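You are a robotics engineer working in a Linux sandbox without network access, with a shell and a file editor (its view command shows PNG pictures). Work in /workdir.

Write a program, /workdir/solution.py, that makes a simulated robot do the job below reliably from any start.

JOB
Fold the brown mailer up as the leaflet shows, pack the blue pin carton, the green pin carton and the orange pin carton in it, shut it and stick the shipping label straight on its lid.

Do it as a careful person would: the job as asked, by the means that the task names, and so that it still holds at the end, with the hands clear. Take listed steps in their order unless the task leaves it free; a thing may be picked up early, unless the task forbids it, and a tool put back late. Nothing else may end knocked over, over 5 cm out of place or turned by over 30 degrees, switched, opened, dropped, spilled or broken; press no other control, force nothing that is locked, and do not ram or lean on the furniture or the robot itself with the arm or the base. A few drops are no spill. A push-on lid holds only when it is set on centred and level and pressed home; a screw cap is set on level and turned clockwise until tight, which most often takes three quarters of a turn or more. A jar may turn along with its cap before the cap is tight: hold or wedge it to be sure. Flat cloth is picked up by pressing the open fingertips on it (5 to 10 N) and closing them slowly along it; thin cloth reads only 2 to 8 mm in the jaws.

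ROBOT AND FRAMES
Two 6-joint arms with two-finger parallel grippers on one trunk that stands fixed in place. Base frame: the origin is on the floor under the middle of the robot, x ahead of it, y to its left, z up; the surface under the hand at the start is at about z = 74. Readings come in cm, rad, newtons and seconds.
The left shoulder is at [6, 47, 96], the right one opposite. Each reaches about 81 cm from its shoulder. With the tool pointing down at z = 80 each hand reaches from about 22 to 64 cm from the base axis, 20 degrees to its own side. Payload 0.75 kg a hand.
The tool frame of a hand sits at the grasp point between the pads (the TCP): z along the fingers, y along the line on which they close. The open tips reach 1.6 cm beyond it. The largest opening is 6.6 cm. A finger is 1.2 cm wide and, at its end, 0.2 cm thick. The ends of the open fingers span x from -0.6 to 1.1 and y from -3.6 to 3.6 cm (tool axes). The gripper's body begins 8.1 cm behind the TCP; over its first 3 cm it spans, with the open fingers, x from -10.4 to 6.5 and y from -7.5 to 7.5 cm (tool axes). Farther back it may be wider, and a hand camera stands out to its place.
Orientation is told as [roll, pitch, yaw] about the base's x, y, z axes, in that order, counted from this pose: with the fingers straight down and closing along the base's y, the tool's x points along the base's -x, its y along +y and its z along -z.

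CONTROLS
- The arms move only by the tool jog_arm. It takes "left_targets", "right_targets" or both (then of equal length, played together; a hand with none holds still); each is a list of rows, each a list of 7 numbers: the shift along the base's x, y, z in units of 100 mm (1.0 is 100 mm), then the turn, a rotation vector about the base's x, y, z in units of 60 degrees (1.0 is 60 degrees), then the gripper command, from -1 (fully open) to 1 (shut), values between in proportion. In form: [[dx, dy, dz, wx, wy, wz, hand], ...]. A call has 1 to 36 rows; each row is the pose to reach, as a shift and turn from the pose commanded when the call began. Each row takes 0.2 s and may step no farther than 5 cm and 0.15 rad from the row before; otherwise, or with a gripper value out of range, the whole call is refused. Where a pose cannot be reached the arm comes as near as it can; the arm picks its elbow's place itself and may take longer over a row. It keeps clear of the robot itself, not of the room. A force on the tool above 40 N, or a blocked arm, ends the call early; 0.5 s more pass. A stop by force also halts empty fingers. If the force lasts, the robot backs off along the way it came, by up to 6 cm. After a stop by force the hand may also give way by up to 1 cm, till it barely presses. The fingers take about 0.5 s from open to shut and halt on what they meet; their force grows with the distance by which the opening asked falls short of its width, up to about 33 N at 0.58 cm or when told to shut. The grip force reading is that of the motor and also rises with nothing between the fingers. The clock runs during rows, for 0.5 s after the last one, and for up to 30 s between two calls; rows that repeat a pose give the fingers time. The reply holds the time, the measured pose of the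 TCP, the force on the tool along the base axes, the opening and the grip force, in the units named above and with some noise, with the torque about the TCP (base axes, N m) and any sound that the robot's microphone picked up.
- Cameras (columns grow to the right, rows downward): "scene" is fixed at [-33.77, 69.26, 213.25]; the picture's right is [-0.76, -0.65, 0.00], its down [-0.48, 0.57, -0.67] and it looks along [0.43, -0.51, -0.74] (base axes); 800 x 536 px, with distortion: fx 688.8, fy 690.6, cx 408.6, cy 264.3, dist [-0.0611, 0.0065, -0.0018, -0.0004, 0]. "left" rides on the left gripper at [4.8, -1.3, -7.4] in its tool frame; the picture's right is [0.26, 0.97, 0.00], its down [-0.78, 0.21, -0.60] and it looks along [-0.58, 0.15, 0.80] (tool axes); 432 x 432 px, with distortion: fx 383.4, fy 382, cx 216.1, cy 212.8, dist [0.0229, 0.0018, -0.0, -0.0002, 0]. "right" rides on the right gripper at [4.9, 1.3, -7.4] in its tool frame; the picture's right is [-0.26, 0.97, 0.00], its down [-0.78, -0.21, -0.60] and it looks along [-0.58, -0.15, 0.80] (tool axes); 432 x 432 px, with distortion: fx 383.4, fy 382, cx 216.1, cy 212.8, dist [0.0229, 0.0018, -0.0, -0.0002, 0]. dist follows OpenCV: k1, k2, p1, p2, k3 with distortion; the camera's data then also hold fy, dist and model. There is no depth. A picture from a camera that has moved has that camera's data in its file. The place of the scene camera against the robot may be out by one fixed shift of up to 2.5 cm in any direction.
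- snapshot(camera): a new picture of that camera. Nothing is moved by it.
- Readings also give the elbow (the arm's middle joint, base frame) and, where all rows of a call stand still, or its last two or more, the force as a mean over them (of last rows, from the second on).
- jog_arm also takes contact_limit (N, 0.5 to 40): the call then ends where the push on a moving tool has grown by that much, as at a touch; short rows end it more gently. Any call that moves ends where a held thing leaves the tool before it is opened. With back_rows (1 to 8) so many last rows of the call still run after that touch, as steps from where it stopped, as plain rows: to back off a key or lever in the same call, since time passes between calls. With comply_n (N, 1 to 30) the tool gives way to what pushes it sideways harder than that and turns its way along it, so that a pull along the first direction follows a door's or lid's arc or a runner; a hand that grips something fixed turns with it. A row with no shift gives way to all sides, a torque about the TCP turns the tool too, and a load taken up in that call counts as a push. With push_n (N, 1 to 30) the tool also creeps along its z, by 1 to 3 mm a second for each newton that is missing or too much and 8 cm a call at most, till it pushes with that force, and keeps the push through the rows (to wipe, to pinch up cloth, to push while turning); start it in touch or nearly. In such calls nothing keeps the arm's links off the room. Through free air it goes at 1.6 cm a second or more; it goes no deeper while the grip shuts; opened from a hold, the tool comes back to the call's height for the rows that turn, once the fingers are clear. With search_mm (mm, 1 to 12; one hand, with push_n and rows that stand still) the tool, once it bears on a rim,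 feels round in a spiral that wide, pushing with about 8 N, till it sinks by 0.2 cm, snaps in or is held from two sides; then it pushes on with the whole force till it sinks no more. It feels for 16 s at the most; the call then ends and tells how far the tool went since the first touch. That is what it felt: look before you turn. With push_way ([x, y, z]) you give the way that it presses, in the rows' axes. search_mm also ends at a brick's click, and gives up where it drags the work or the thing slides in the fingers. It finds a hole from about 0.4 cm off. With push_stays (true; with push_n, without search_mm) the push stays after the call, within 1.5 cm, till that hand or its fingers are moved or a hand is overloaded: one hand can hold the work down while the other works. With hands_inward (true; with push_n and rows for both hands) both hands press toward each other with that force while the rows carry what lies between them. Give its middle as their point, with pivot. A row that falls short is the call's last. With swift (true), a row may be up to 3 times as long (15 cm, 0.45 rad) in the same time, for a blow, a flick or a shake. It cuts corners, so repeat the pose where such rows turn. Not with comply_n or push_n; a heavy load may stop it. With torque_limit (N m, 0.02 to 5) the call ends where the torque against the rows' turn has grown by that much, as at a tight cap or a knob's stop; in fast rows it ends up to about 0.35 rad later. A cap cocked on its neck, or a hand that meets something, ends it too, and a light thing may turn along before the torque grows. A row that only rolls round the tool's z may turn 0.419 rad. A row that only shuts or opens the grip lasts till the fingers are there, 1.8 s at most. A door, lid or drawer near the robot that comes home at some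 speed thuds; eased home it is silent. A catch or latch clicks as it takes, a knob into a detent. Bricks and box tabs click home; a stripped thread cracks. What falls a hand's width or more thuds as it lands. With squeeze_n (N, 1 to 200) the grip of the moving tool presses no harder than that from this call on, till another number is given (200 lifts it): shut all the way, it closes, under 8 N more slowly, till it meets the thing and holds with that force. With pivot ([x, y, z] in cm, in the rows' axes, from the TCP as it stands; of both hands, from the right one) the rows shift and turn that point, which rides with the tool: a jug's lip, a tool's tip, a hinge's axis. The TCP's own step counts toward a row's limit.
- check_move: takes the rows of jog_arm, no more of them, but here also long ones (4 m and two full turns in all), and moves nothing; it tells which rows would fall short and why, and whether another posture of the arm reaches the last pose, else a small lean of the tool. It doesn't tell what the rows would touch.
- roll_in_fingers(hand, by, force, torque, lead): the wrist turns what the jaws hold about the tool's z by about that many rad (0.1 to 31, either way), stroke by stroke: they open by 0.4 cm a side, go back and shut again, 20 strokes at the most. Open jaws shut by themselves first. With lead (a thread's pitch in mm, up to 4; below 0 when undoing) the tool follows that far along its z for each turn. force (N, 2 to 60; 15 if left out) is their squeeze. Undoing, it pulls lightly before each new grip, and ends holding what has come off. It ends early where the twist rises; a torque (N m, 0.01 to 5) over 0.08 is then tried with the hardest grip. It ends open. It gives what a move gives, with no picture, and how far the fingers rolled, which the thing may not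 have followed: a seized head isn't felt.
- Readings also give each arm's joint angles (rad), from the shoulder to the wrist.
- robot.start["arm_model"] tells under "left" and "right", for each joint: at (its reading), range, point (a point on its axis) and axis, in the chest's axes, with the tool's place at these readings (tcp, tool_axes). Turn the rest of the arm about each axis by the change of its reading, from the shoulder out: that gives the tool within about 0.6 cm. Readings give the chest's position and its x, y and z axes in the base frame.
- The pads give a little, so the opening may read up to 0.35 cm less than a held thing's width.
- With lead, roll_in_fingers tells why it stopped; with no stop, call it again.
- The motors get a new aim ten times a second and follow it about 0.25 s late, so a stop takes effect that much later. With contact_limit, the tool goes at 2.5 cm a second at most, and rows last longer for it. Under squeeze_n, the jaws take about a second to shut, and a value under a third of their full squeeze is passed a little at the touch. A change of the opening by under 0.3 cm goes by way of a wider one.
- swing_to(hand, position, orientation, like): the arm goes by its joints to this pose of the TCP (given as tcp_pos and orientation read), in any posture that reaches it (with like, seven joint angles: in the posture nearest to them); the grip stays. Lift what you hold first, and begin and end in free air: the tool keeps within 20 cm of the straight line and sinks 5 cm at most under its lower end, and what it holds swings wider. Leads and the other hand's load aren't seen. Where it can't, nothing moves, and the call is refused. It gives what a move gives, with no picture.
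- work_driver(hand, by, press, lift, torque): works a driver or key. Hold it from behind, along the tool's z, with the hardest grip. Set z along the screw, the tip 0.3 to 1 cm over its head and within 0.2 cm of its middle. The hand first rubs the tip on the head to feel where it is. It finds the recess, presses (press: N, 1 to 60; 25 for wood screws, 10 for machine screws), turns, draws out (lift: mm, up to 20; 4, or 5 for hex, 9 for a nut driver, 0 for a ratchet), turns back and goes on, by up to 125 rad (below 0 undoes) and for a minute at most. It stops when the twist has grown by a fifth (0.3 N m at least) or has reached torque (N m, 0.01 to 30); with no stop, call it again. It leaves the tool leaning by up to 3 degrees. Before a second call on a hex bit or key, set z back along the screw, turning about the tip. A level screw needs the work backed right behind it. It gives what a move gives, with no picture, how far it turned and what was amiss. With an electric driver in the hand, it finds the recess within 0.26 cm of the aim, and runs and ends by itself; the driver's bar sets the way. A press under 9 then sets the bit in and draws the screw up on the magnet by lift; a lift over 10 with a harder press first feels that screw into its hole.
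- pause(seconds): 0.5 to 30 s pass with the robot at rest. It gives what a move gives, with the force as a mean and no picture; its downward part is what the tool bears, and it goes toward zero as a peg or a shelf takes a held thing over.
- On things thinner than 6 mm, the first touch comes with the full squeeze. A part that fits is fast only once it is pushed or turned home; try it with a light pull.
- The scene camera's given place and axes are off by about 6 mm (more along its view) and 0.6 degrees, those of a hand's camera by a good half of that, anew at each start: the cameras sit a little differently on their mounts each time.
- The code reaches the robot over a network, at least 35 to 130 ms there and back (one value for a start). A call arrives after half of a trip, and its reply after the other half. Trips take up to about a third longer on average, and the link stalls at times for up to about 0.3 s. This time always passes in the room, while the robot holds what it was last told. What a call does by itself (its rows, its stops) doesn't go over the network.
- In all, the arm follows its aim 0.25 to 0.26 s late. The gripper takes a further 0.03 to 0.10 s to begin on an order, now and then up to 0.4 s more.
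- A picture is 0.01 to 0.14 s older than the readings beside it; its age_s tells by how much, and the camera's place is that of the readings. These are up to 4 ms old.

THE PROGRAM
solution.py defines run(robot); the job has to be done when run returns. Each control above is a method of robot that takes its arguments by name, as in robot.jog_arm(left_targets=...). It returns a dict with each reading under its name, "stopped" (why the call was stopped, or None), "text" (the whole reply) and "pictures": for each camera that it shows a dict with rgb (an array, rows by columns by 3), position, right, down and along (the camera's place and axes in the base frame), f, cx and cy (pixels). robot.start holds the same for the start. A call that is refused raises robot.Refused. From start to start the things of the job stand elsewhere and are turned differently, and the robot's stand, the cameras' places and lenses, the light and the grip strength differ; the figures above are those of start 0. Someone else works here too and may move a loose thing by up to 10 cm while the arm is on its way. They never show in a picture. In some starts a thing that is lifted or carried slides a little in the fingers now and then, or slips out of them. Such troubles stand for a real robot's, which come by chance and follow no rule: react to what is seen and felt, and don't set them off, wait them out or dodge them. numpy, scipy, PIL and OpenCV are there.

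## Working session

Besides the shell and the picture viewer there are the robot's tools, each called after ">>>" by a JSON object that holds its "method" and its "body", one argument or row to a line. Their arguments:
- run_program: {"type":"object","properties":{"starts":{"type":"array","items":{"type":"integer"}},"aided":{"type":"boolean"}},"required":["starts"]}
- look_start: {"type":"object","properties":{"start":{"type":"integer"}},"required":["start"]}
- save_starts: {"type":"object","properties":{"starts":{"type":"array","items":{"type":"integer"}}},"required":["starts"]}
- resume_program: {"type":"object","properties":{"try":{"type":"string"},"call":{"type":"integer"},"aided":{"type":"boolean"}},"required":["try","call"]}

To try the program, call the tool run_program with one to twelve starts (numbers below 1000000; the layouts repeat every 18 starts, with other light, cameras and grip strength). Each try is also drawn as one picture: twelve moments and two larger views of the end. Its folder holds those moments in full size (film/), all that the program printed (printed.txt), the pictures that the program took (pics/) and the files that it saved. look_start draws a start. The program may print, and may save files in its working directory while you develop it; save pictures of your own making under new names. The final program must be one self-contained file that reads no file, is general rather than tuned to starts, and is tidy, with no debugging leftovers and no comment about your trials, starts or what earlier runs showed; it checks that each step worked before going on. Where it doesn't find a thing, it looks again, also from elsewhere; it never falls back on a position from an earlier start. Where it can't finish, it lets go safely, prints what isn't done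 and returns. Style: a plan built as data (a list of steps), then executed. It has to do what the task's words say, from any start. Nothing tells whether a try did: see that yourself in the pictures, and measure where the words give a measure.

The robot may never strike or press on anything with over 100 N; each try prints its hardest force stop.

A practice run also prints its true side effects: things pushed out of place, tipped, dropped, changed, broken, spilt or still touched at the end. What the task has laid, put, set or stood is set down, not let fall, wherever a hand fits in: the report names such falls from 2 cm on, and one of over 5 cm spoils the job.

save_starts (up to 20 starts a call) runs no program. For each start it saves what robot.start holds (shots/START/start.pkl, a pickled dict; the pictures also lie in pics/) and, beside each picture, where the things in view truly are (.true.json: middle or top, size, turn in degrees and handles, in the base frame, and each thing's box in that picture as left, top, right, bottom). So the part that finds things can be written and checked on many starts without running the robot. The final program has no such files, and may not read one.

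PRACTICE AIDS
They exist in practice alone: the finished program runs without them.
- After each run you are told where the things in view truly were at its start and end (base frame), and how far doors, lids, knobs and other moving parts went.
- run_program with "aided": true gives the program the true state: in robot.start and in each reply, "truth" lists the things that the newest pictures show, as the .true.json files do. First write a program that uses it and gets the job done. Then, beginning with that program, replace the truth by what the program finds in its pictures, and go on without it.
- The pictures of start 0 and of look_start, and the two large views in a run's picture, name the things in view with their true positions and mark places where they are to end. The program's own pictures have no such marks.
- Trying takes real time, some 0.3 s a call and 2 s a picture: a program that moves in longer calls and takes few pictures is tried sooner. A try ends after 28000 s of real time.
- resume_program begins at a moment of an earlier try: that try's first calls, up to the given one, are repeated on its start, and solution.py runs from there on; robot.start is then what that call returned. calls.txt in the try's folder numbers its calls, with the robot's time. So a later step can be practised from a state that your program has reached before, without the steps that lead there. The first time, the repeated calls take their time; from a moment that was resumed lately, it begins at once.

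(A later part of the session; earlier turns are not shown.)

>>> {"method": "run_program", "body": {
  "starts": [64,65,66,67,68,69,70,71]
}}

```text
start 64: the program ran to its end; ended at 638 s after 345 calls; force stops 0; side effects: none; picture: runs/099_start64/film.png
truly, at the start (base frame, cm): brown mailer middle [34.1, -7.0, 74.1], turned -72.0 degrees; blue pin carton middle [54.7, 21.0, 74.8], turned -43.0 degrees; brown mailer inside top [34.4, -6.8, 74.3], turned -72.0 degrees; green pin carton middle [33.3, 28.4, 74.8], turned 25.0 degrees; orange pin carton middle [40.0, 44.4, 74.8], turned 114.0 degrees; shipping label middle [35.6, -43.1, 81.5], turned -113.0 degrees; brown mailer front wall middle [25.2, -9.8, 74.1], turned to -0.0 degrees (shut 90.0, open 0.0); brown mailer right outer wall middle [38.5, -20.8, 74.1], turned to -0.0 degrees (shut 90.0, open 0.0); brown mailer right front ear middle [29.3, -22.2, 74.1], turned to -0.0 degrees (shut 90.0, open 0.0); brown mailer back wall middle [42.9, -4.1, 74.1], turned to -0.0 degrees (shut 90.0, open 0.0); brown mailer right wall top middle [39.7, -24.6, 74.1], turned to 0.0 degrees (shut 90.0, open 0.0); brown mailer right back ear middle [46.7, -16.6, 74.1], turned to 0.0 degrees (shut 90.0, open 0.0); brown mailer left inner wall middle [27.2, 14.4, 74.1], turned to 0.0 degrees (shut 90.0, open 0.0); brown mailer left wall top middle [28.4, 10.6, 74.1], turned to 0.0 degrees (shut 90.0, open 0.0); brown mailer left outer wall middle [29.6, 6.8, 74.1], turned to -0.0 degrees (shut 90.0, open 0.0); brown mailer right inner wall middle [40.9, -28.3, 74.1], turned to 0.0 degrees (shut 90.0, open 0.0)
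truly, at the end (base frame, cm): brown mailer middle [39.3, 2.0, 74.1], turned -95.0 degrees; shipping label middle [39.7, 1.7, 81.4], turned -94.0 degrees; brown mailer left wall top middle [40.3, 12.5, 81.5], turned to 81.1 degrees (shut 90.0, open 0.0); brown mailer left front ear middle [36.7, 12.8, 77.9], turned to 89.9 degrees (shut 90.0, open 0.0); brown mailer right wall top middle [38.3, -8.5, 81.5], turned to 81.1 degrees (shut 90.0, open 0.0); brown mailer left outer wall middle [40.3, 12.8, 77.8], turned to 89.7 degrees (shut 90.0, open 0.0); brown mailer left inner wall middle [40.3, 12.1, 78.0], turned to 98.3 degrees (shut 90.0, open 0.0); brown mailer left lid wing middle [40.5, 11.3, 78.5], turned to 96.0 degrees (shut 90.0, open 0.0); brown mailer right front ear middle [34.8, -8.1, 77.9], turned to 89.9 degrees (shut 90.0, open 0.0); brown mailer right outer wall middle [38.3, -8.8, 77.8], turned to 89.7 degrees (shut 90.0, open 0.0); brown mailer right inner wall middle [38.4, -8.1, 78.0], turned to 98.2 degrees (shut 90.0, open 0.0); label feeder middle [38.0, -44.1, 77.7], turned -113.0 degrees; brown mailer lid middle [39.5, 2.0, 81.2], turned to 92.4 degrees (shut 90.0, open 0.0); brown mailer front wall middle [33.2, 2.6, 77.7], turned to 82.9 degrees (shut 90.0, open 0.0); brown mailer tuck flap middle [34.0, 2.5, 77.7], turned to 87.0 degrees (shut 90.0, open 0.0); brown mailer back wall middle [44.9, 1.5, 77.8], turned to 90.0 degrees (shut 90.0, open 0.0)
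truly, parts that move: brown mailer front wall turns from 90 (shut) to 0 (open) degrees: -0 at the start, -1 to 100.7 on the way, 82.9 at the end; brown mailer right outer wall turns from 90 (shut) to 0 (open) degrees: -0 at the start, -2.1 to 90.4 on the way, 89.7 at the end; brown mailer right front ear turns from 90 (shut) to 0 (open) degrees: -0 at the start, -0 to 156.9 on the way, 89.9 at the end; brown mailer back wall turns from 90 (shut) to 0 (open) degrees: -0 at the start, -0 to 159 on the way, 90 at the end; brown mailer right wall top turns from 90 (shut) to 0 (open) degrees: 0 at the start, -3.5 to 94.9 on the way, 81.1 at the end; brown mailer right back ear turns from 90 (shut) to 0 (open) degrees: 0 at the start, -64.8 to 159.8 on the way, 89.5 at the end; brown mailer left inner wall turns from 90 (shut) to 0 (open) degrees: 0 at the start, -0.1 to 135.9 on the way, 98.3 at the end; brown mailer left wall top turns from 90 (shut) to 0 (open) degrees: 0 at the start, -3.5 to 91.8 on the way, 81.1 at the end
The mailer is folded, packed, shut and labelled.

start 65: the program ran to its end; ended at 615 s after 351 calls; force stops 0; side effects: none; picture: runs/099_start65/film.png
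truly, at the start (base frame, cm): brown mailer middle [29.4, 0.6, 74.1], turned -99.0 degrees; blue pin carton middle [53.3, 25.0, 74.8], turned 15.0 degrees; brown mailer inside top [29.8, 0.6, 74.3], turned -99.0 degrees; green pin carton middle [39.1, 39.4, 74.8], turned 0.0 degrees; orange pin carton middle [39.3, 53.3, 74.8], turned 145.0 degrees; shipping label middle [43.8, -36.7, 81.5], turned -71.0 degrees; brown mailer back wall middle [38.6, -0.9, 74.1], turned to -0.0 degrees (shut 90.0, open 0.0); brown mailer right back ear middle [36.3, -13.7, 74.1], turned to 0.0 degrees (shut 90.0, open 0.0); brown mailer right outer wall middle [27.0, -13.7, 74.1], turned to -0.0 degrees (shut 90.0, open 0.0); brown mailer lid middle [47.6, -2.4, 74.1], turned to -0.0 degrees (shut 90.0, open 0.0); brown mailer right lid wing middle [45.5, -14.6, 74.1], turned to 0.0 degrees (shut 90.0, open 0.0); brown mailer front wall middle [20.3, 2.1, 74.1], turned to -0.0 degrees (shut 90.0, open 0.0); brown mailer right wall top middle [26.4, -17.6, 74.1], turned to 0.0 degrees (shut 90.0, open 0.0); brown mailer left back ear middle [40.6, 12.0, 74.1], turned to 0.0 degrees (shut 90.0, open 0.0); brown mailer left outer wall middle [31.8, 14.9, 74.1], turned to -0.0 degrees (shut 90.0, open 0.0); brown mailer right inner wall middle [25.8, -21.5, 74.1], turned to 0.0 degrees (shut 90.0, open 0.0)
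truly, at the end (base frame, cm): shipping label middle [38.9, 1.9, 81.4], turned -88.0 degrees; brown mailer left wall top middle [38.8, 12.6, 81.5], turned to 79.5 degrees (shut 90.0, open 0.0); brown mailer left front ear middle [35.2, 12.5, 77.9], turned to 89.6 degrees (shut 90.0, open 0.0); brown mailer left outer wall middle [38.8, 12.9, 77.8], turned to 89.7 degrees (shut 90.0, open 0.0); brown mailer left inner wall middle [38.8, 12.2, 78.0], turned to 99.8 degrees (shut 90.0, open 0.0); brown mailer left lid wing middle [39.0, 11.4, 78.5], turned to 97.3 degrees (shut 90.0, open 0.0); brown mailer right wall top middle [39.0, -8.5, 81.5], turned to 79.6 degrees (shut 90.0, open 0.0); brown mailer right front ear middle [35.4, -8.5, 77.9], turned to 89.7 degrees (shut 90.0, open 0.0); brown mailer right outer wall middle [39.0, -8.8, 77.8], turned to 89.7 degrees (shut 90.0, open 0.0); brown mailer right inner wall middle [39.0, -8.1, 78.0], turned to 99.8 degrees (shut 90.0, open 0.0); brown mailer right lid wing middle [39.1, -7.4, 78.5], turned to 96.2 degrees (shut 90.0, open 0.0); label feeder middle [46.2, -35.8, 77.7], turned -71.0 degrees; brown mailer lid middle [38.9, 2.0, 81.2], turned to 91.4 degrees (shut 90.0, open 0.0); brown mailer front wall middle [32.8, 2.0, 77.7], turned to 82.9 degrees (shut 90.0, open 0.0); brown mailer tuck flap middle [33.5, 2.0, 77.7], turned to 88.0 degrees (shut 90.0, open 0.0); brown mailer back wall middle [44.5, 2.1, 77.8], turned to 91.0 degrees (shut 90.0, open 0.0)
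truly, parts that move: brown mailer back wall turns from 90 (shut) to 0 (open) degrees: -0 at the start, -0 to 157.7 on the way, 91 at the end; brown mailer right back ear turns from 90 (shut) to 0 (open) degrees: 0 at the start, -60.6 to 156.9 on the way, 89.5 at the end; brown mailer right outer wall turns from 90 (shut) to 0 (open) degrees: -0 at the start, -2.8 to 90.4 on the way, 89.7 at the end; brown mailer lid turns from 90 (shut) to 0 (open) degrees: -0 at the start, -12.5 to 91.4 on the way, 91.4 at the end; brown mailer right lid wing turns from 90 (shut) to 0 (open) degrees: 0 at the start, -1.4 to 172 on the way, 96.2 at the end; brown mailer front wall turns from 90 (shut) to 0 (open) degrees: -0 at the start, -0.9 to 100.6 on the way, 82.9 at the end; brown mailer right wall top turns from 90 (shut) to 0 (open) degrees: 0 at the start, -3.5 to 92.4 on the way, 79.6 at the end; brown mailer left back ear turns from 90 (shut) to 0 (open) degrees: 0 at the start, -60.6 to 164.8 on the way, 89.5 at the end
The mailer is folded, packed, shut and labelled.

start 66: the program ran to its end; ended at 636 s after 363 calls; force stops 0; side effects: none; picture: runs/099_start66/film.png
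truly, at the start (base frame, cm): brown mailer middle [29.1, -18.4, 74.1], turned -120.0 degrees; blue pin carton middle [31.7, 16.6, 74.8], turned 175.0 degrees; brown mailer inside top [29.5, -18.6, 74.3], turned -120.0 degrees; green pin carton middle [36.1, 23.2, 74.8], turned -6.0 degrees; orange pin carton middle [38.7, 31.1, 74.8], turned 174.0 degrees; shipping label middle [45.0, -49.7, 81.5], turned -93.0 degrees; brown mailer back wall middle [37.2, -23.0, 74.1], turned to -0.0 degrees (shut 90.0, open 0.0); brown mailer left back ear middle [43.5, -11.6, 74.1], turned to 0.0 degrees (shut 90.0, open 0.0); brown mailer lid middle [45.1, -27.5, 74.1], turned to -0.0 degrees (shut 90.0, open 0.0); brown mailer left outer wall middle [36.3, -5.8, 74.1], turned to -0.0 degrees (shut 90.0, open 0.0); brown mailer left lid wing middle [51.2, -16.7, 74.1], turned to 0.0 degrees (shut 90.0, open 0.0); brown mailer right back ear middle [30.6, -34.2, 74.1], turned to 0.0 degrees (shut 90.0, open 0.0); brown mailer left inner wall middle [40.2, 1.1, 74.1], turned to 0.0 degrees (shut 90.0, open 0.0); brown mailer front wall middle [21.1, -13.7, 74.1], turned to -0.0 degrees (shut 90.0, open 0.0); brown mailer left wall top middle [38.3, -2.3, 74.1], turned to 0.0 degrees (shut 90.0, open 0.0); brown mailer left front ear middle [27.6, -2.5, 74.1], turned to -0.0 degrees (shut 90.0, open 0.0)
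truly, at the end (base frame, cm): shipping label middle [39.7, 1.2, 81.4], turned -94.0 degrees; brown mailer left wall top middle [39.6, 11.9, 81.5], turned to 79.4 degrees (shut 90.0, open 0.0); brown mailer left front ear middle [36.0, 12.1, 77.9], turned to 89.6 degrees (shut 90.0, open 0.0); brown mailer right wall top middle [38.4, -9.1, 81.5], turned to 79.4 degrees (shut 90.0, open 0.0); brown mailer left outer wall middle [39.6, 12.3, 77.8], turned to 89.7 degrees (shut 90.0, open 0.0); brown mailer left inner wall middle [39.5, 11.6, 78.0], turned to 99.9 degrees (shut 90.0, open 0.0); brown mailer left lid wing middle [39.9, 10.8, 78.5], turned to 97.2 degrees (shut 90.0, open 0.0); brown mailer right front ear middle [34.8, -8.9, 77.9], turned to 89.7 degrees (shut 90.0, open 0.0); brown mailer right outer wall middle [38.4, -9.4, 77.8], turned to 89.7 degrees (shut 90.0, open 0.0); brown mailer right inner wall middle [38.4, -8.7, 78.0], turned to 99.9 degrees (shut 90.0, open 0.0); brown mailer lid middle [39.2, 1.4, 81.2], turned to 92.9 degrees (shut 90.0, open 0.0); brown mailer front wall middle [32.9, 1.8, 77.7], turned to 82.9 degrees (shut 90.0, open 0.0); brown mailer tuck flap middle [33.7, 1.7, 77.7], turned to 86.4 degrees (shut 90.0, open 0.0); brown mailer back wall middle [44.7, 1.1, 77.8], turned to 89.5 degrees (shut 90.0, open 0.0); label feeder middle [47.6, -49.9, 77.7], turned -93.0 degrees
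truly, parts that move: brown mailer back wall turns from 90 (shut) to 0 (open) degrees: -0 at the start, -0 to 158.7 on the way, 89.5 at the end; brown mailer left back ear turns from 90 (shut) to 0 (open) degrees: 0 at the start, -63.4 to 164.8 on the way, 89.5 at the end; brown mailer lid turns from 90 (shut) to 0 (open) degrees: -0 at the start, -13.1 to 92.9 on the way, 92.9 at the end; brown mailer left outer wall turns from 90 (shut) to 0 (open) degrees: -0 at the start, -0.1 to 90.4 on the way, 89.7 at the end; brown mailer left lid wing turns from 90 (shut) to 0 (open) degrees: 0 at the start, -3.8 to 172 on the way, 97.2 at the end; brown mailer right back ear turns from 90 (shut) to 0 (open) degrees: 0 at the start, -63.4 to 160.9 on the way, 89.5 at the end; brown mailer left inner wall turns from 90 (shut) to 0 (open) degrees: 0 at the start, 0 to 134.5 on the way, 99.9 at the end; brown mailer front wall turns from 90 (shut) to 0 (open) degrees: -0 at the start, -0 to 102 on the way, 82.9 at the end
The mailer is folded, packed, shut and labelled.

start 67: the program ran to its end; ended at 607 s after 340 calls; force stops 0; side effects: none; picture: runs/099_start67/film.png
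truly, at the start (base frame, cm): brown mailer middle [28.0, 8.6, 74.1], turned -82.0 degrees; blue pin carton middle [50.4, 32.8, 74.8], turned -150.0 degrees; brown mailer inside top [28.4, 8.7, 74.3], turned -82.0 degrees; green pin carton middle [27.0, 43.8, 74.8], turned 9.0 degrees; orange pin carton middle [49.8, 48.2, 74.8], turned -15.0 degrees; shipping label middle [32.5, -36.3, 81.5], turned -60.0 degrees; brown mailer right outer wall middle [30.1, -5.7, 74.1], turned to -0.0 degrees (shut 90.0, open 0.0); brown mailer right front ear middle [20.8, -5.6, 74.1], turned to -0.0 degrees (shut 90.0, open 0.0); brown mailer right back ear middle [39.0, -3.0, 74.1], turned to 0.0 degrees (shut 90.0, open 0.0); brown mailer right wall top middle [30.7, -9.7, 74.1], turned to 0.0 degrees (shut 90.0, open 0.0); brown mailer front wall middle [18.9, 7.3, 74.1], turned to -0.0 degrees (shut 90.0, open 0.0); brown mailer back wall middle [37.3, 9.9, 74.1], turned to -0.0 degrees (shut 90.0, open 0.0); brown mailer right inner wall middle [31.2, -13.6, 74.1], turned to 0.0 degrees (shut 90.0, open 0.0); brown mailer right lid wing middle [48.0, -1.1, 74.1], turned to 0.0 degrees (shut 90.0, open 0.0); brown mailer lid middle [46.3, 11.2, 74.1], turned to -0.0 degrees (shut 90.0, open 0.0); brown mailer left outer wall middle [26.0, 23.0, 74.1], turned to -0.0 degrees (shut 90.0, open 0.0)
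truly, at the end (base frame, cm): shipping label middle [39.4, 2.2, 81.4], turned -89.0 degrees; label feeder middle [34.8, -35.0, 77.7], turned -60.0 degrees; brown mailer left wall top middle [39.7, 12.9, 81.5], turned to 79.8 degrees (shut 90.0, open 0.0); brown mailer left front ear middle [36.1, 13.0, 77.9], turned to 89.6 degrees (shut 90.0, open 0.0); brown mailer left outer wall middle [39.7, 13.2, 77.8], turned to 89.7 degrees (shut 90.0, open 0.0); brown mailer right wall top middle [39.1, -8.1, 81.5], turned to 79.6 degrees (shut 90.0, open 0.0); brown mailer left inner wall middle [39.6, 12.5, 78.0], turned to 99.5 degrees (shut 90.0, open 0.0); brown mailer left lid wing middle [39.8, 11.7, 78.5], turned to 97.4 degrees (shut 90.0, open 0.0); brown mailer right front ear middle [35.5, -8.0, 77.9], turned to 89.5 degrees (shut 90.0, open 0.0); brown mailer right outer wall middle [39.1, -8.5, 77.8], turned to 89.7 degrees (shut 90.0, open 0.0); brown mailer right inner wall middle [39.1, -7.8, 78.0], turned to 99.7 degrees (shut 90.0, open 0.0); brown mailer lid middle [39.4, 2.4, 81.2], turned to 91.5 degrees (shut 90.0, open 0.0); brown mailer front wall middle [33.3, 2.5, 77.7], turned to 82.9 degrees (shut 90.0, open 0.0); brown mailer tuck flap middle [34.0, 2.5, 77.7], turned to 88.0 degrees (shut 90.0, open 0.0); brown mailer back wall middle [45.0, 2.2, 77.8], turned to 91.0 degrees (shut 90.0, open 0.0)
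truly, parts that move: brown mailer right outer wall turns from 90 (shut) to 0 (open) degrees: -0 at the start, -2.3 to 90.4 on the way, 89.7 at the end; brown mailer right front ear turns from 90 (shut) to 0 (open) degrees: -0 at the start, -0 to 155.9 on the way, 89.5 at the end; brown mailer right back ear turns from 90 (shut) to 0 (open) degrees: 0 at the start, -58.3 to 159 on the way, 89.5 at the end; brown mailer right wall top turns from 90 (shut) to 0 (open) degrees: 0 at the start, -3.6 to 90.1 on the way, 79.6 at the end; brown mailer front wall turns from 90 (shut) to 0 (open) degrees: -0 at the start, -0.1 to 102.9 on the way, 82.9 at the end; brown mailer back wall turns from 90 (shut) to 0 (open) degrees: -0 at the start, -0 to 157 on the way, 91 at the end; brown mailer right inner wall turns from 90 (shut) to 0 (open) degrees: 0 at the start, 0 to 138.8 on the way, 99.7 at the end; brown mailer right lid wing turns from 90 (shut) to 0 (open) degrees: 0 at the start, -1.4 to 172 on the way, 95.5 at the end
The mailer is folded, packed, shut and labelled.

start 68: the program ran to its end; ended at 621 s after 339 calls; force stops 0; side effects: none; picture: runs/099_start68/film.png
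truly, at the start (base frame, cm): brown mailer middle [31.5, -7.7, 74.1], turned -93.0 degrees; blue pin carton middle [52.9, 21.5, 74.8], turned 41.0 degrees; brown mailer inside top [31.9, -7.7, 74.3], turned -93.0 degrees; green pin carton middle [35.3, 27.9, 74.8], turned 5.0 degrees; orange pin carton middle [33.8, 42.5, 74.8], turned -49.0 degrees; shipping label middle [54.0, -44.8, 81.5], turned -108.0 degrees; brown mailer right outer wall middle [30.7, -22.1, 74.1], turned to -0.0 degrees (shut 90.0, open 0.0); brown mailer back wall middle [40.8, -8.1, 74.1], turned to -0.0 degrees (shut 90.0, open 0.0); brown mailer right back ear middle [39.9, -21.1, 74.1], turned to 0.0 degrees (shut 90.0, open 0.0); brown mailer front wall middle [22.2, -7.2, 74.1], turned to -0.0 degrees (shut 90.0, open 0.0); brown mailer right wall top middle [30.5, -26.1, 74.1], turned to 0.0 degrees (shut 90.0, open 0.0); brown mailer left inner wall middle [32.6, 14.7, 74.1], turned to 0.0 degrees (shut 90.0, open 0.0); brown mailer left wall top middle [32.4, 10.8, 74.1], turned to 0.0 degrees (shut 90.0, open 0.0); brown mailer right inner wall middle [30.3, -30.0, 74.1], turned to 0.0 degrees (shut 90.0, open 0.0); brown mailer lid middle [49.9, -8.6, 74.1], turned to -0.0 degrees (shut 90.0, open 0.0); brown mailer left outer wall middle [32.2, 6.8, 74.1], turned to -0.0 degrees (shut 90.0, open 0.0)
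truly, at the end (base frame, cm): shipping label middle [38.2, 2.3, 81.4], turned -89.0 degrees; brown mailer left wall top middle [38.0, 12.9, 81.5], turned to 80.7 degrees (shut 90.0, open 0.0); brown mailer left front ear middle [34.4, 12.9, 77.9], turned to 89.6 degrees (shut 90.0, open 0.0); brown mailer left outer wall middle [38.0, 13.2, 77.8], turned to 89.7 degrees (shut 90.0, open 0.0); brown mailer left inner wall middle [38.0, 12.5, 78.0], turned to 98.7 degrees (shut 90.0, open 0.0); brown mailer left lid wing middle [38.2, 11.8, 78.5], turned to 96.5 degrees (shut 90.0, open 0.0); brown mailer right wall top middle [38.0, -8.1, 81.5], turned to 81.0 degrees (shut 90.0, open 0.0); brown mailer right front ear middle [34.5, -8.1, 77.9], turned to 89.8 degrees (shut 90.0, open 0.0); brown mailer right outer wall middle [38.0, -8.5, 77.8], turned to 89.7 degrees (shut 90.0, open 0.0); brown mailer right inner wall middle [38.0, -7.7, 78.0], turned to 98.4 degrees (shut 90.0, open 0.0); brown mailer lid middle [38.1, 2.4, 81.2], turned to 91.6 degrees (shut 90.0, open 0.0); brown mailer front wall middle [31.9, 2.4, 77.7], turned to 83.0 degrees (shut 90.0, open 0.0); brown mailer tuck flap middle [32.6, 2.4, 77.7], turned to 87.9 degrees (shut 90.0, open 0.0); brown mailer back wall middle [43.6, 2.4, 77.8], turned to 90.8 degrees (shut 90.0, open 0.0); label feeder middle [56.5, -45.6, 77.7], turned -108.0 degrees
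truly, parts that move: brown mailer right outer wall turns from 90 (shut) to 0 (open) degrees: -0 at the start, -1.4 to 90.4 on the way, 89.7 at the end; brown mailer back wall turns from 90 (shut) to 0 (open) degrees: -0 at the start, -0 to 158.3 on the way, 90.8 at the end; brown mailer right back ear turns from 90 (shut) to 0 (open) degrees: 0 at the start, -62 to 158.5 on the way, 89.5 at the end; brown mailer front wall turns from 90 (shut) to 0 (open) degrees: -0 at the start, -0 to 99.4 on the way, 83 at the end; brown mailer right wall top turns from 90 (shut) to 0 (open) degrees: 0 at the start, -3.6 to 93 on the way, 81 at the end; brown mailer left inner wall turns from 90 (shut) to 0 (open) degrees: 0 at the start, 0 to 138.3 on the way, 98.7 at the end; brown mailer left wall top turns from 90 (shut) to 0 (open) degrees: 0 at the start, -3.5 to 91.3 on the way, 80.7 at the end; brown mailer right inner wall turns from 90 (shut) to 0 (open) degrees: 0 at the start, 0 to 137.2 on the way, 98.4 at the end
The mailer is folded, packed, shut and labelled.

start 69: the program ran to its end; ended at 698 s after 409 calls; force stops 0; side effects: none; picture: runs/099_start69/film.png
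truly, at the start (base frame, cm): brown mailer middle [35.0, -14.2, 74.1], turned -119.0 degrees; blue pin carton middle [50.6, 16.9, 74.8], turned -21.0 degrees; brown mailer inside top [35.4, -14.4, 74.3], turned -119.0 degrees; green pin carton middle [37.8, 30.5, 74.8], turned -2.0 degrees; orange pin carton middle [42.0, 37.0, 74.8], turned -170.0 degrees; shipping label middle [37.1, -48.0, 81.5], turned -118.0 degrees; brown mailer left front ear middle [33.4, 1.7, 74.1], turned to -0.0 degrees (shut 90.0, open 0.0); brown mailer left inner wall middle [45.9, 5.4, 74.1], turned to 0.0 degrees (shut 90.0, open 0.0); brown mailer left wall top middle [44.0, 2.0, 74.1], turned to 0.0 degrees (shut 90.0, open 0.0); brown mailer left outer wall middle [42.1, -1.5, 74.1], turned to -0.0 degrees (shut 90.0, open 0.0); brown mailer front wall middle [26.9, -9.7, 74.1], turned to -0.0 degrees (shut 90.0, open 0.0); brown mailer right front ear middle [20.7, -21.1, 74.1], turned to -0.0 degrees (shut 90.0, open 0.0); brown mailer right outer wall middle [27.9, -26.8, 74.1], turned to -0.0 degrees (shut 90.0, open 0.0); brown mailer back wall middle [43.1, -18.7, 74.1], turned to -0.0 degrees (shut 90.0, open 0.0); brown mailer left back ear middle [49.4, -7.3, 74.1], turned to 0.0 degrees (shut 90.0, open 0.0); brown mailer right wall top middle [26.0, -30.3, 74.1], turned to 0.0 degrees (shut 90.0, open 0.0)
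truly, at the end (base frame, cm): brown mailer middle [38.9, 1.8, 74.1], turned -94.0 degrees; blue pin carton middle [37.9, 1.7, 76.7], turned -93.0 degrees; green pin carton middle [37.9, 1.6, 78.3], turned -93.0 degrees; orange pin carton middle [37.4, 1.6, 75.1], turned 86.0 degrees; shipping label middle [37.1, -48.0, 81.5], turned -118.0 degrees; brown mailer left wall top middle [39.6, 12.3, 81.5], turned to 81.0 degrees (shut 90.0, open 0.0); brown mailer left lid wing middle [39.0, 11.1, 82.1], turned to 97.6 degrees (shut 90.0, open 0.0); brown mailer left front ear middle [36.0, 12.5, 78.0], turned to 89.9 degrees (shut 90.0, open 0.0); brown mailer right wall top middle [38.2, -8.7, 81.5], turned to 81.0 degrees (shut 90.0, open 0.0); brown mailer right lid wing middle [37.8, -7.5, 82.1], turned to 97.7 degrees (shut 90.0, open 0.0); brown mailer tuck flap middle [32.4, 2.2, 89.2], turned to -2.7 degrees (shut 90.0, open 0.0); brown mailer left outer wall middle [39.6, 12.6, 77.8], turned to 89.7 degrees (shut 90.0, open 0.0); brown mailer left inner wall middle [39.5, 11.9, 78.0], turned to 98.4 degrees (shut 90.0, open 0.0); brown mailer right front ear middle [34.6, -8.5, 78.0], turned to 89.9 degrees (shut 90.0, open 0.0); brown mailer right outer wall middle [38.1, -9.1, 77.8], turned to 89.7 degrees (shut 90.0, open 0.0); brown mailer lid middle [39.8, 1.7, 84.4], turned to 57.3 degrees (shut 90.0, open 0.0)
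truly, parts that move: brown mailer left front ear turns from 90 (shut) to 0 (open) degrees: -0 at the start, -0 to 154.8 on the way, 89.9 at the end; brown mailer left inner wall turns from 90 (shut) to 0 (open) degrees: 0 at the start, -0.1 to 137.6 on the way, 98.4 at the end; brown mailer left wall top turns from 90 (shut) to 0 (open) degrees: 0 at the start, -3.5 to 89.5 on the way, 81 at the end; brown mailer left outer wall turns from 90 (shut) to 0 (open) degrees: -0 at the start, -2.5 to 90.4 on the way, 89.7 at the end; brown mailer front wall turns from 90 (shut) to 0 (open) degrees: -0 at the start, -0.4 to 102.4 on the way, 82.7 at the end; brown mailer right front ear turns from 90 (shut) to 0 (open) degrees: -0 at the start, -0 to 157.2 on the way, 89.9 at the end; brown mailer right outer wall turns from 90 (shut) to 0 (open) degrees: -0 at the start, -1.5 to 90.4 on the way, 89.7 at the end; brown mailer back wall turns from 90 (shut) to 0 (open) degrees: -0 at the start, -0 to 158.4 on the way, 90.7 at the end
shut lid: the mailer does not look as it should
look again: the mailer does not look as it should
shut lid: the mailer does not look as it should
look again: the mailer does not look as it should
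shut lid: the mailer does not look as it should
look again: the mailer does not look as it should
shut lid: the mailer does not look as it should
Not done: shut the lid; lay the label on the lid; stick the label down

start 70: the program ran to its end; ended at 643 s after 359 calls; force stops 0; side effects: none; picture: runs/099_start70/film.png
truly, at the start (base frame, cm): brown mailer middle [32.1, -2.0, 74.1], turned -96.0 degrees; blue pin carton middle [48.9, 25.5, 74.8], turned -17.0 degrees; brown mailer inside top [32.5, -2.0, 74.3], turned -96.0 degrees; green pin carton middle [46.5, 33.0, 74.8], turned 6.0 degrees; orange pin carton middle [60.3, 40.0, 74.8], turned 111.0 degrees; shipping label middle [48.9, -43.1, 81.5], turned -59.0 degrees; brown mailer right outer wall middle [30.6, -16.4, 74.1], turned to -0.0 degrees (shut 90.0, open 0.0); brown mailer right back ear middle [39.8, -15.9, 74.1], turned to 0.0 degrees (shut 90.0, open 0.0); brown mailer right wall top middle [30.1, -20.4, 74.1], turned to 0.0 degrees (shut 90.0, open 0.0); brown mailer back wall middle [41.4, -3.0, 74.1], turned to -0.0 degrees (shut 90.0, open 0.0); brown mailer right front ear middle [21.6, -14.0, 74.1], turned to -0.0 degrees (shut 90.0, open 0.0); brown mailer right inner wall middle [29.7, -24.3, 74.1], turned to 0.0 degrees (shut 90.0, open 0.0); brown mailer left inner wall middle [34.5, 20.3, 74.1], turned to 0.0 degrees (shut 90.0, open 0.0); brown mailer left wall top middle [34.1, 16.4, 74.1], turned to 0.0 degrees (shut 90.0, open 0.0); brown mailer front wall middle [22.9, -1.0, 74.1], turned to -0.0 degrees (shut 90.0, open 0.0); brown mailer right lid wing middle [49.1, -16.3, 74.1], turned to 0.0 degrees (shut 90.0, open 0.0)
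truly, at the end (base frame, cm): shipping label middle [39.9, 2.1, 81.4], turned -94.0 degrees; brown mailer left wall top middle [40.7, 12.9, 81.5], turned to 79.3 degrees (shut 90.0, open 0.0); brown mailer left front ear middle [37.1, 13.2, 77.9], turned to 89.6 degrees (shut 90.0, open 0.0); brown mailer right wall top middle [38.7, -8.0, 81.5], turned to 79.3 degrees (shut 90.0, open 0.0); brown mailer left outer wall middle [40.7, 13.2, 77.8], turned to 89.7 degrees (shut 90.0, open 0.0); brown mailer left inner wall middle [40.7, 12.5, 78.0], turned to 100.0 degrees (shut 90.0, open 0.0); brown mailer left lid wing middle [40.8, 11.7, 78.5], turned to 97.5 degrees (shut 90.0, open 0.0); brown mailer right front ear middle [35.2, -7.7, 77.9], turned to 89.6 degrees (shut 90.0, open 0.0); brown mailer right outer wall middle [38.7, -8.4, 77.8], turned to 89.7 degrees (shut 90.0, open 0.0); brown mailer right inner wall middle [38.8, -7.7, 78.0], turned to 100.0 degrees (shut 90.0, open 0.0); brown mailer lid middle [39.8, 2.4, 81.2], turned to 91.6 degrees (shut 90.0, open 0.0); brown mailer front wall middle [33.6, 3.0, 77.7], turned to 82.9 degrees (shut 90.0, open 0.0); brown mailer tuck flap middle [34.3, 2.9, 77.7], turned to 87.9 degrees (shut 90.0, open 0.0); label feeder middle [51.1, -41.8, 77.7], turned -59.0 degrees; brown mailer back wall middle [45.3, 1.9, 77.8], turned to 90.9 degrees (shut 90.0, open 0.0)
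truly, parts that move: brown mailer right outer wall turns from 90 (shut) to 0 (open) degrees: -0 at the start, -2.2 to 90.4 on the way, 89.7 at the end; brown mailer right back ear turns from 90 (shut) to 0 (open) degrees: 0 at the start, -59.7 to 158.3 on the way, 89.5 at the end; brown mailer right wall top turns from 90 (shut) to 0 (open) degrees: 0 at the start, -3.5 to 92.3 on the way, 79.3 at the end; brown mailer back wall turns from 90 (shut) to 0 (open) degrees: -0 at the start, -0 to 157.5 on the way, 90.9 at the end; brown mailer right front ear turns from 90 (shut) to 0 (open) degrees: -0 at the start, -0 to 157.4 on the way, 89.6 at the end; brown mailer right inner wall turns from 90 (shut) to 0 (open) degrees: 0 at the start, 0 to 131.9 on the way, 100 at the end; brown mailer left inner wall turns from 90 (shut) to 0 (open) degrees: 0 at the start, 0 to 134.2 on the way, 100 at the end; brown mailer left wall top turns from 90 (shut) to 0 (open) degrees: 0 at the start, -3.6 to 92.1 on the way, 79.3 at the end
The mailer is folded, packed, shut and labelled.

start 71: the program ran to its end; ended at 620 s after 343 calls; force stops 0; side effects: none; picture: runs/099_start71/film.png
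truly, at the start (base frame, cm): brown mailer middle [26.1, 10.9, 74.1], turned -58.0 degrees; blue pin carton middle [34.1, 39.1, 74.8], turned 13.0 degrees; brown mailer inside top [26.5, 11.1, 74.3], turned -58.0 degrees; green pin carton middle [25.6, 50.0, 74.8], turned 7.0 degrees; orange pin carton middle [39.7, 56.3, 74.8], turned -6.0 degrees; shipping label middle [44.6, -33.7, 81.5], turned -91.0 degrees; brown mailer right outer wall middle [33.7, -1.5, 74.1], turned to -0.0 degrees (shut 90.0, open 0.0); brown mailer right front ear middle [25.1, -5.0, 74.1], turned to -0.0 degrees (shut 90.0, open 0.0); brown mailer front wall middle [18.2, 6.0, 74.1], turned to -0.0 degrees (shut 90.0, open 0.0); brown mailer right wall top middle [35.8, -4.9, 74.1], turned to 0.0 degrees (shut 90.0, open 0.0); brown mailer right back ear middle [40.7, 4.6, 74.1], turned to 0.0 degrees (shut 90.0, open 0.0); brown mailer back wall middle [34.1, 15.8, 74.1], turned to -0.0 degrees (shut 90.0, open 0.0); brown mailer right inner wall middle [37.9, -8.2, 74.1], turned to 0.0 degrees (shut 90.0, open 0.0); brown mailer right lid wing middle [48.3, 9.9, 74.1], turned to 0.0 degrees (shut 90.0, open 0.0); brown mailer lid middle [41.8, 20.5, 74.1], turned to -0.0 degrees (shut 90.0, open 0.0); brown mailer left outer wall middle [18.5, 23.2, 74.1], turned to -0.0 degrees (shut 90.0, open 0.0)
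truly, at the end (base frame, cm): brown mailer middle [37.6, 2.6, 74.1], turned -91.0 degrees; shipping label middle [38.5, 2.4, 81.4], turned -90.0 degrees; brown mailer left wall top middle [37.9, 13.1, 81.5], turned to 81.9 degrees (shut 90.0, open 0.0); brown mailer left front ear middle [34.3, 13.2, 77.9], turned to 89.8 degrees (shut 90.0, open 0.0); brown mailer left outer wall middle [37.9, 13.5, 77.8], turned to 89.7 degrees (shut 90.0, open 0.0); brown mailer left inner wall middle [37.8, 12.8, 78.0], turned to 97.5 degrees (shut 90.0, open 0.0); brown mailer left lid wing middle [38.5, 12.0, 78.5], turned to 96.5 degrees (shut 90.0, open 0.0); brown mailer right wall top middle [37.4, -7.9, 81.5], turned to 81.9 degrees (shut 90.0, open 0.0); brown mailer left back ear middle [41.1, 13.1, 77.8], turned to 89.5 degrees (shut 90.0, open 0.0); brown mailer right front ear middle [33.9, -7.8, 77.9], turned to 89.8 degrees (shut 90.0, open 0.0); brown mailer right outer wall middle [37.4, -8.2, 77.8], turned to 89.7 degrees (shut 90.0, open 0.0); brown mailer right inner wall middle [37.5, -7.5, 78.0], turned to 97.5 degrees (shut 90.0, open 0.0); label feeder middle [47.2, -33.7, 77.7], turned -91.0 degrees; brown mailer lid middle [38.1, 2.6, 81.2], turned to 94.8 degrees (shut 90.0, open 0.0); brown mailer front wall middle [31.6, 2.7, 77.7], turned to 82.9 degrees (shut 90.0, open 0.0); brown mailer tuck flap middle [32.5, 2.7, 77.7], turned to 84.3 degrees (shut 90.0, open 0.0)
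truly, parts that move: brown mailer right outer wall turns from 90 (shut) to 0 (open) degrees: -0 at the start, -1.6 to 90.4 on the way, 89.7 at the end; brown mailer right front ear turns from 90 (shut) to 0 (open) degrees: -0 at the start, -0 to 152.6 on the way, 89.8 at the end; brown mailer front wall turns from 90 (shut) to 0 (open) degrees: -0 at the start, -0.2 to 99 on the way, 82.9 at the end; brown mailer right wall top turns from 90 (shut) to 0 (open) degrees: 0 at the start, -3.5 to 93.4 on the way, 81.9 at the end; brown mailer right back ear turns from 90 (shut) to 0 (open) degrees: 0 at the start, -63.2 to 160.9 on the way, 89.5 at the end; brown mailer back wall turns from 90 (shut) to 0 (open) degrees: -0 at the start, -0 to 158.4 on the way, 87.6 at the end; brown mailer right inner wall turns from 90 (shut) to 0 (open) degrees: 0 at the start, 0 to 138.3 on the way, 97.5 at the end; brown mailer right lid wing turns from 90 (shut) to 0 (open) degrees: 0 at the start, -1.2 to 172 on the way, 95.8 at the end
The mailer is folded, packed, shut and labelled.
```

View /workdir/runs/099_start69/film.png

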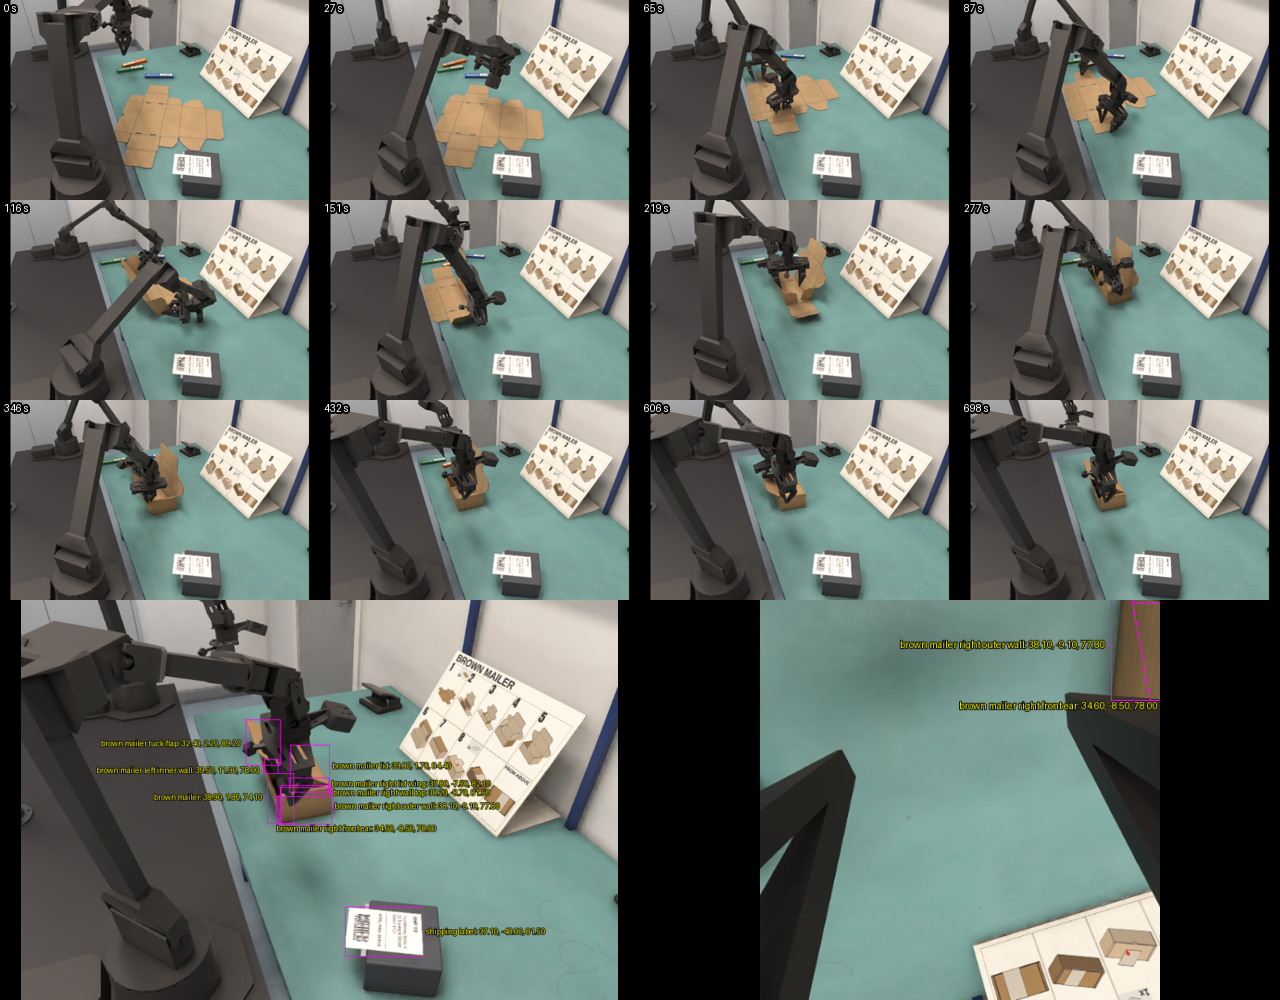

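```bash
cd /workdir; cp solution.py dev/solution_v7.py; for f in job see arms kin model; do cp dev/$f.py dev/${f}_v7.py; done; grep -n "^def \|^class \|^    def " dev/job.py | tr '\n' ';' | cut -c1-5000; echo; sed -n '285,345p' runs/099_start69/calls.txt | cut -c1-170
```

```text
21:class Job:;24:    def __init__(self, robot):;31:    def aimed(self, point, R, spot=TIP):;34:    def toward(self, vector):;37:    def on_panel(self, name, folds):;40:    def view(self, hand, eye, target, down):;45:    def snapshot(self, hand):;50:    def photograph(self, **views):;54:    def sight(self, hand, eye, target, down):;62:    def look(self, hands, sight='tray', expected=None):;74:    def locate(self, pictures, expected, tolerance, *elsewhere):;89:    def require(self, crease, low, high=180):;93:    def has_card(self, hand):;96:    def require_card(self, *hands):;102:def blend(x, table):;106:def aside(hand):;110:def touch_down(job, width, **poses):;124:def press(job, force, width, **poses):;129:def lift_off(job, *hands, rise=8.0):;133:def bear_down(job, hand, force):;143:def survey(job):;168:def seek(job, hand, name, size, known, height):;182:def find_carton(job, colour):;186:def find_label(job):;190:def carton_holds(leans):;195:def handy(T):;199:def carton_carry(now, spot):;208:def carton_line(T):;212:def plan_parking(job):;221:    def margin(distances, T):;224:    def good(T):;227:    def apart(A, B):;232:    def place(colours, taken):;249:def grasp_carton(job, colour, hold):;263:def require_carton(job):;268:def make_room(job):;294:def blank_hold(job, hand, goal):;304:def place_blank(job):;322:def flap_angle(job, hand):;326:def squeeze_flaps(job):;331:    def finger(hand, a, out=0.0, up=0.0, thrust=0.0, down=0.0):;340:    def firm():;368:def pinch_flaps(job, hands, u, lean):;370:    def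 path(hand):;383:def drop_flap(job, hand):;389:def tilted(tray, angle):;395:def start_back(job, angle=60):;404:    def at(hand, a):;415:def behind_back(job, hand, a, r=20.0, v=7.0, off=0.7):;423:def crease_back(job):;444:def wall_grip(tray, hand, a, r=5.0, lean=10.0, v=8.0):;452:def catch_front(job, tilt=47):;476:def take_front(job):;488:def upright(job, gain, limit):;494:def shift_tray(job, x, y, force):;509:def release_wall(job):;516:def take_wall(job, hand):;534:def fold_ear(job, hand, wall):;538:    def finger(a, up=0.0):;553:def raise_side(job, hand):;557:    def grip(outer, flap, r, lean=12, width=0.0):;569:def square_walls(job, hand):;593:def caliper(job, hand, bend, width=None, out=0.0, up=0.0, steeper=0.0):;603:def astride(job, hand, lean, slack=0.0, down=0.0, reach=1.3, up=0.0):;612:def roll_side(job, hand):;636:def bear_on(job, hand, stages):;646:def flatten_top(job, hand):;650:    def backing(swing, up, down=0.0, thrust=4.0):;655:    def pressing(swing, tilt, down, thrust):;668:def lock_side(job, hand):;690:def in_tray(job, colour):;696:def stack_carton(job, colour):;706:    def spot(u, v, z):;716:def pack_carton(job):;728:def fold_tuck(job):;732:    def grip(lid, a, back=0.0):;748:def start_wings(job):;752:    def grip(hand, a, back=0.0, by=ZERO):;767:def fold_wings(job):;772:    def vee(hand, a, lid, clear=0.0, off=0.15, r=3.3):;796:def shut_lid(job):;801:    def spot(name, lid, tuck, u, off):;804:    def vee(lid, tuck, off=0.0, r=3.8):;810:    def on_lid(lid, off=0.0, force=0.0):;827:def label_grip(label, azimuth=75, elevation=25, back=0.0):;833:def take_label(job):;846:def lid_middle(job):;850:def label_on_lid(job):;862:def require_label(job):;869:def lay_label(job):;888:def bring_label(job):;894:def stick_label(job):;898:    def dab(u, width, up, force=0.0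):;914:def side_steps(hand):;951:def recover(job):;960:def look_again(job):;965:def stand_clear(job):;969:def attempt(job, action, *args):;978:def carry_out(job, plan):;995:def run(robot):;

285 461.6 s jog_arm
286 466.4 s jog_arm
287 468.2 s jog_arm
288 470.8 s jog_arm
289 472.0 s jog_arm
290 472.0 s snapshot
291 473.2 s jog_arm
292 473.3 s snapshot
293 475.3 s jog_arm
294 475.4 s snapshot
295 476.8 s jog_arm
296 476.8 s snapshot
297 477.8 s jog_arm
298 478.6 s jog_arm
299 481.0 s jog_arm
300 486.6 s jog_arm
301 487.4 s jog_arm
302 489.0 s jog_arm
303 491.4 s jog_arm
304 492.6 s jog_arm
305 492.6 s snapshot
306 493.8 s jog_arm
307 493.9 s snapshot
308 498.0 s jog_arm
309 500.8 s jog_arm
310 503.6 s jog_arm
311 506.0 s jog_arm
312 510.5 s jog_arm
313 514.1 s jog_arm
314 516.9 s jog_arm
315 517.0 s snapshot
316 517.0 s snapshot
317 518.8 s jog_arm
318 521.4 s jog_arm
319 524.2 s jog_arm
320 527.2 s jog_arm
321 528.4 s jog_arm
322 528.4 s snapshot
323 528.5 s snapshot
324 532.4 s jog_arm
325 535.6 s jog_arm
326 537.5 s jog_arm
327 538.8 s jog_arm
328 540.4 s pause
329 541.5 s jog_arm
330 545.0 s jog_arm
331 547.6 s jog_arm
332 550.6 s jog_arm
333 550.6 s snapshot
334 550.7 s snapshot
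335 553.2 s jog_arm
336 557.6 s jog_arm
337 559.5 s jog_arm
338 561.6 s jog_arm
339 569.3 s jog_arm
340 571.9 s jog_arm
341 575.2 s jog_arm
342 575.3 s snapshot
343 575.4 s snapshot
344 577.1 s jog_arm
345 577.2 s snapshot
```

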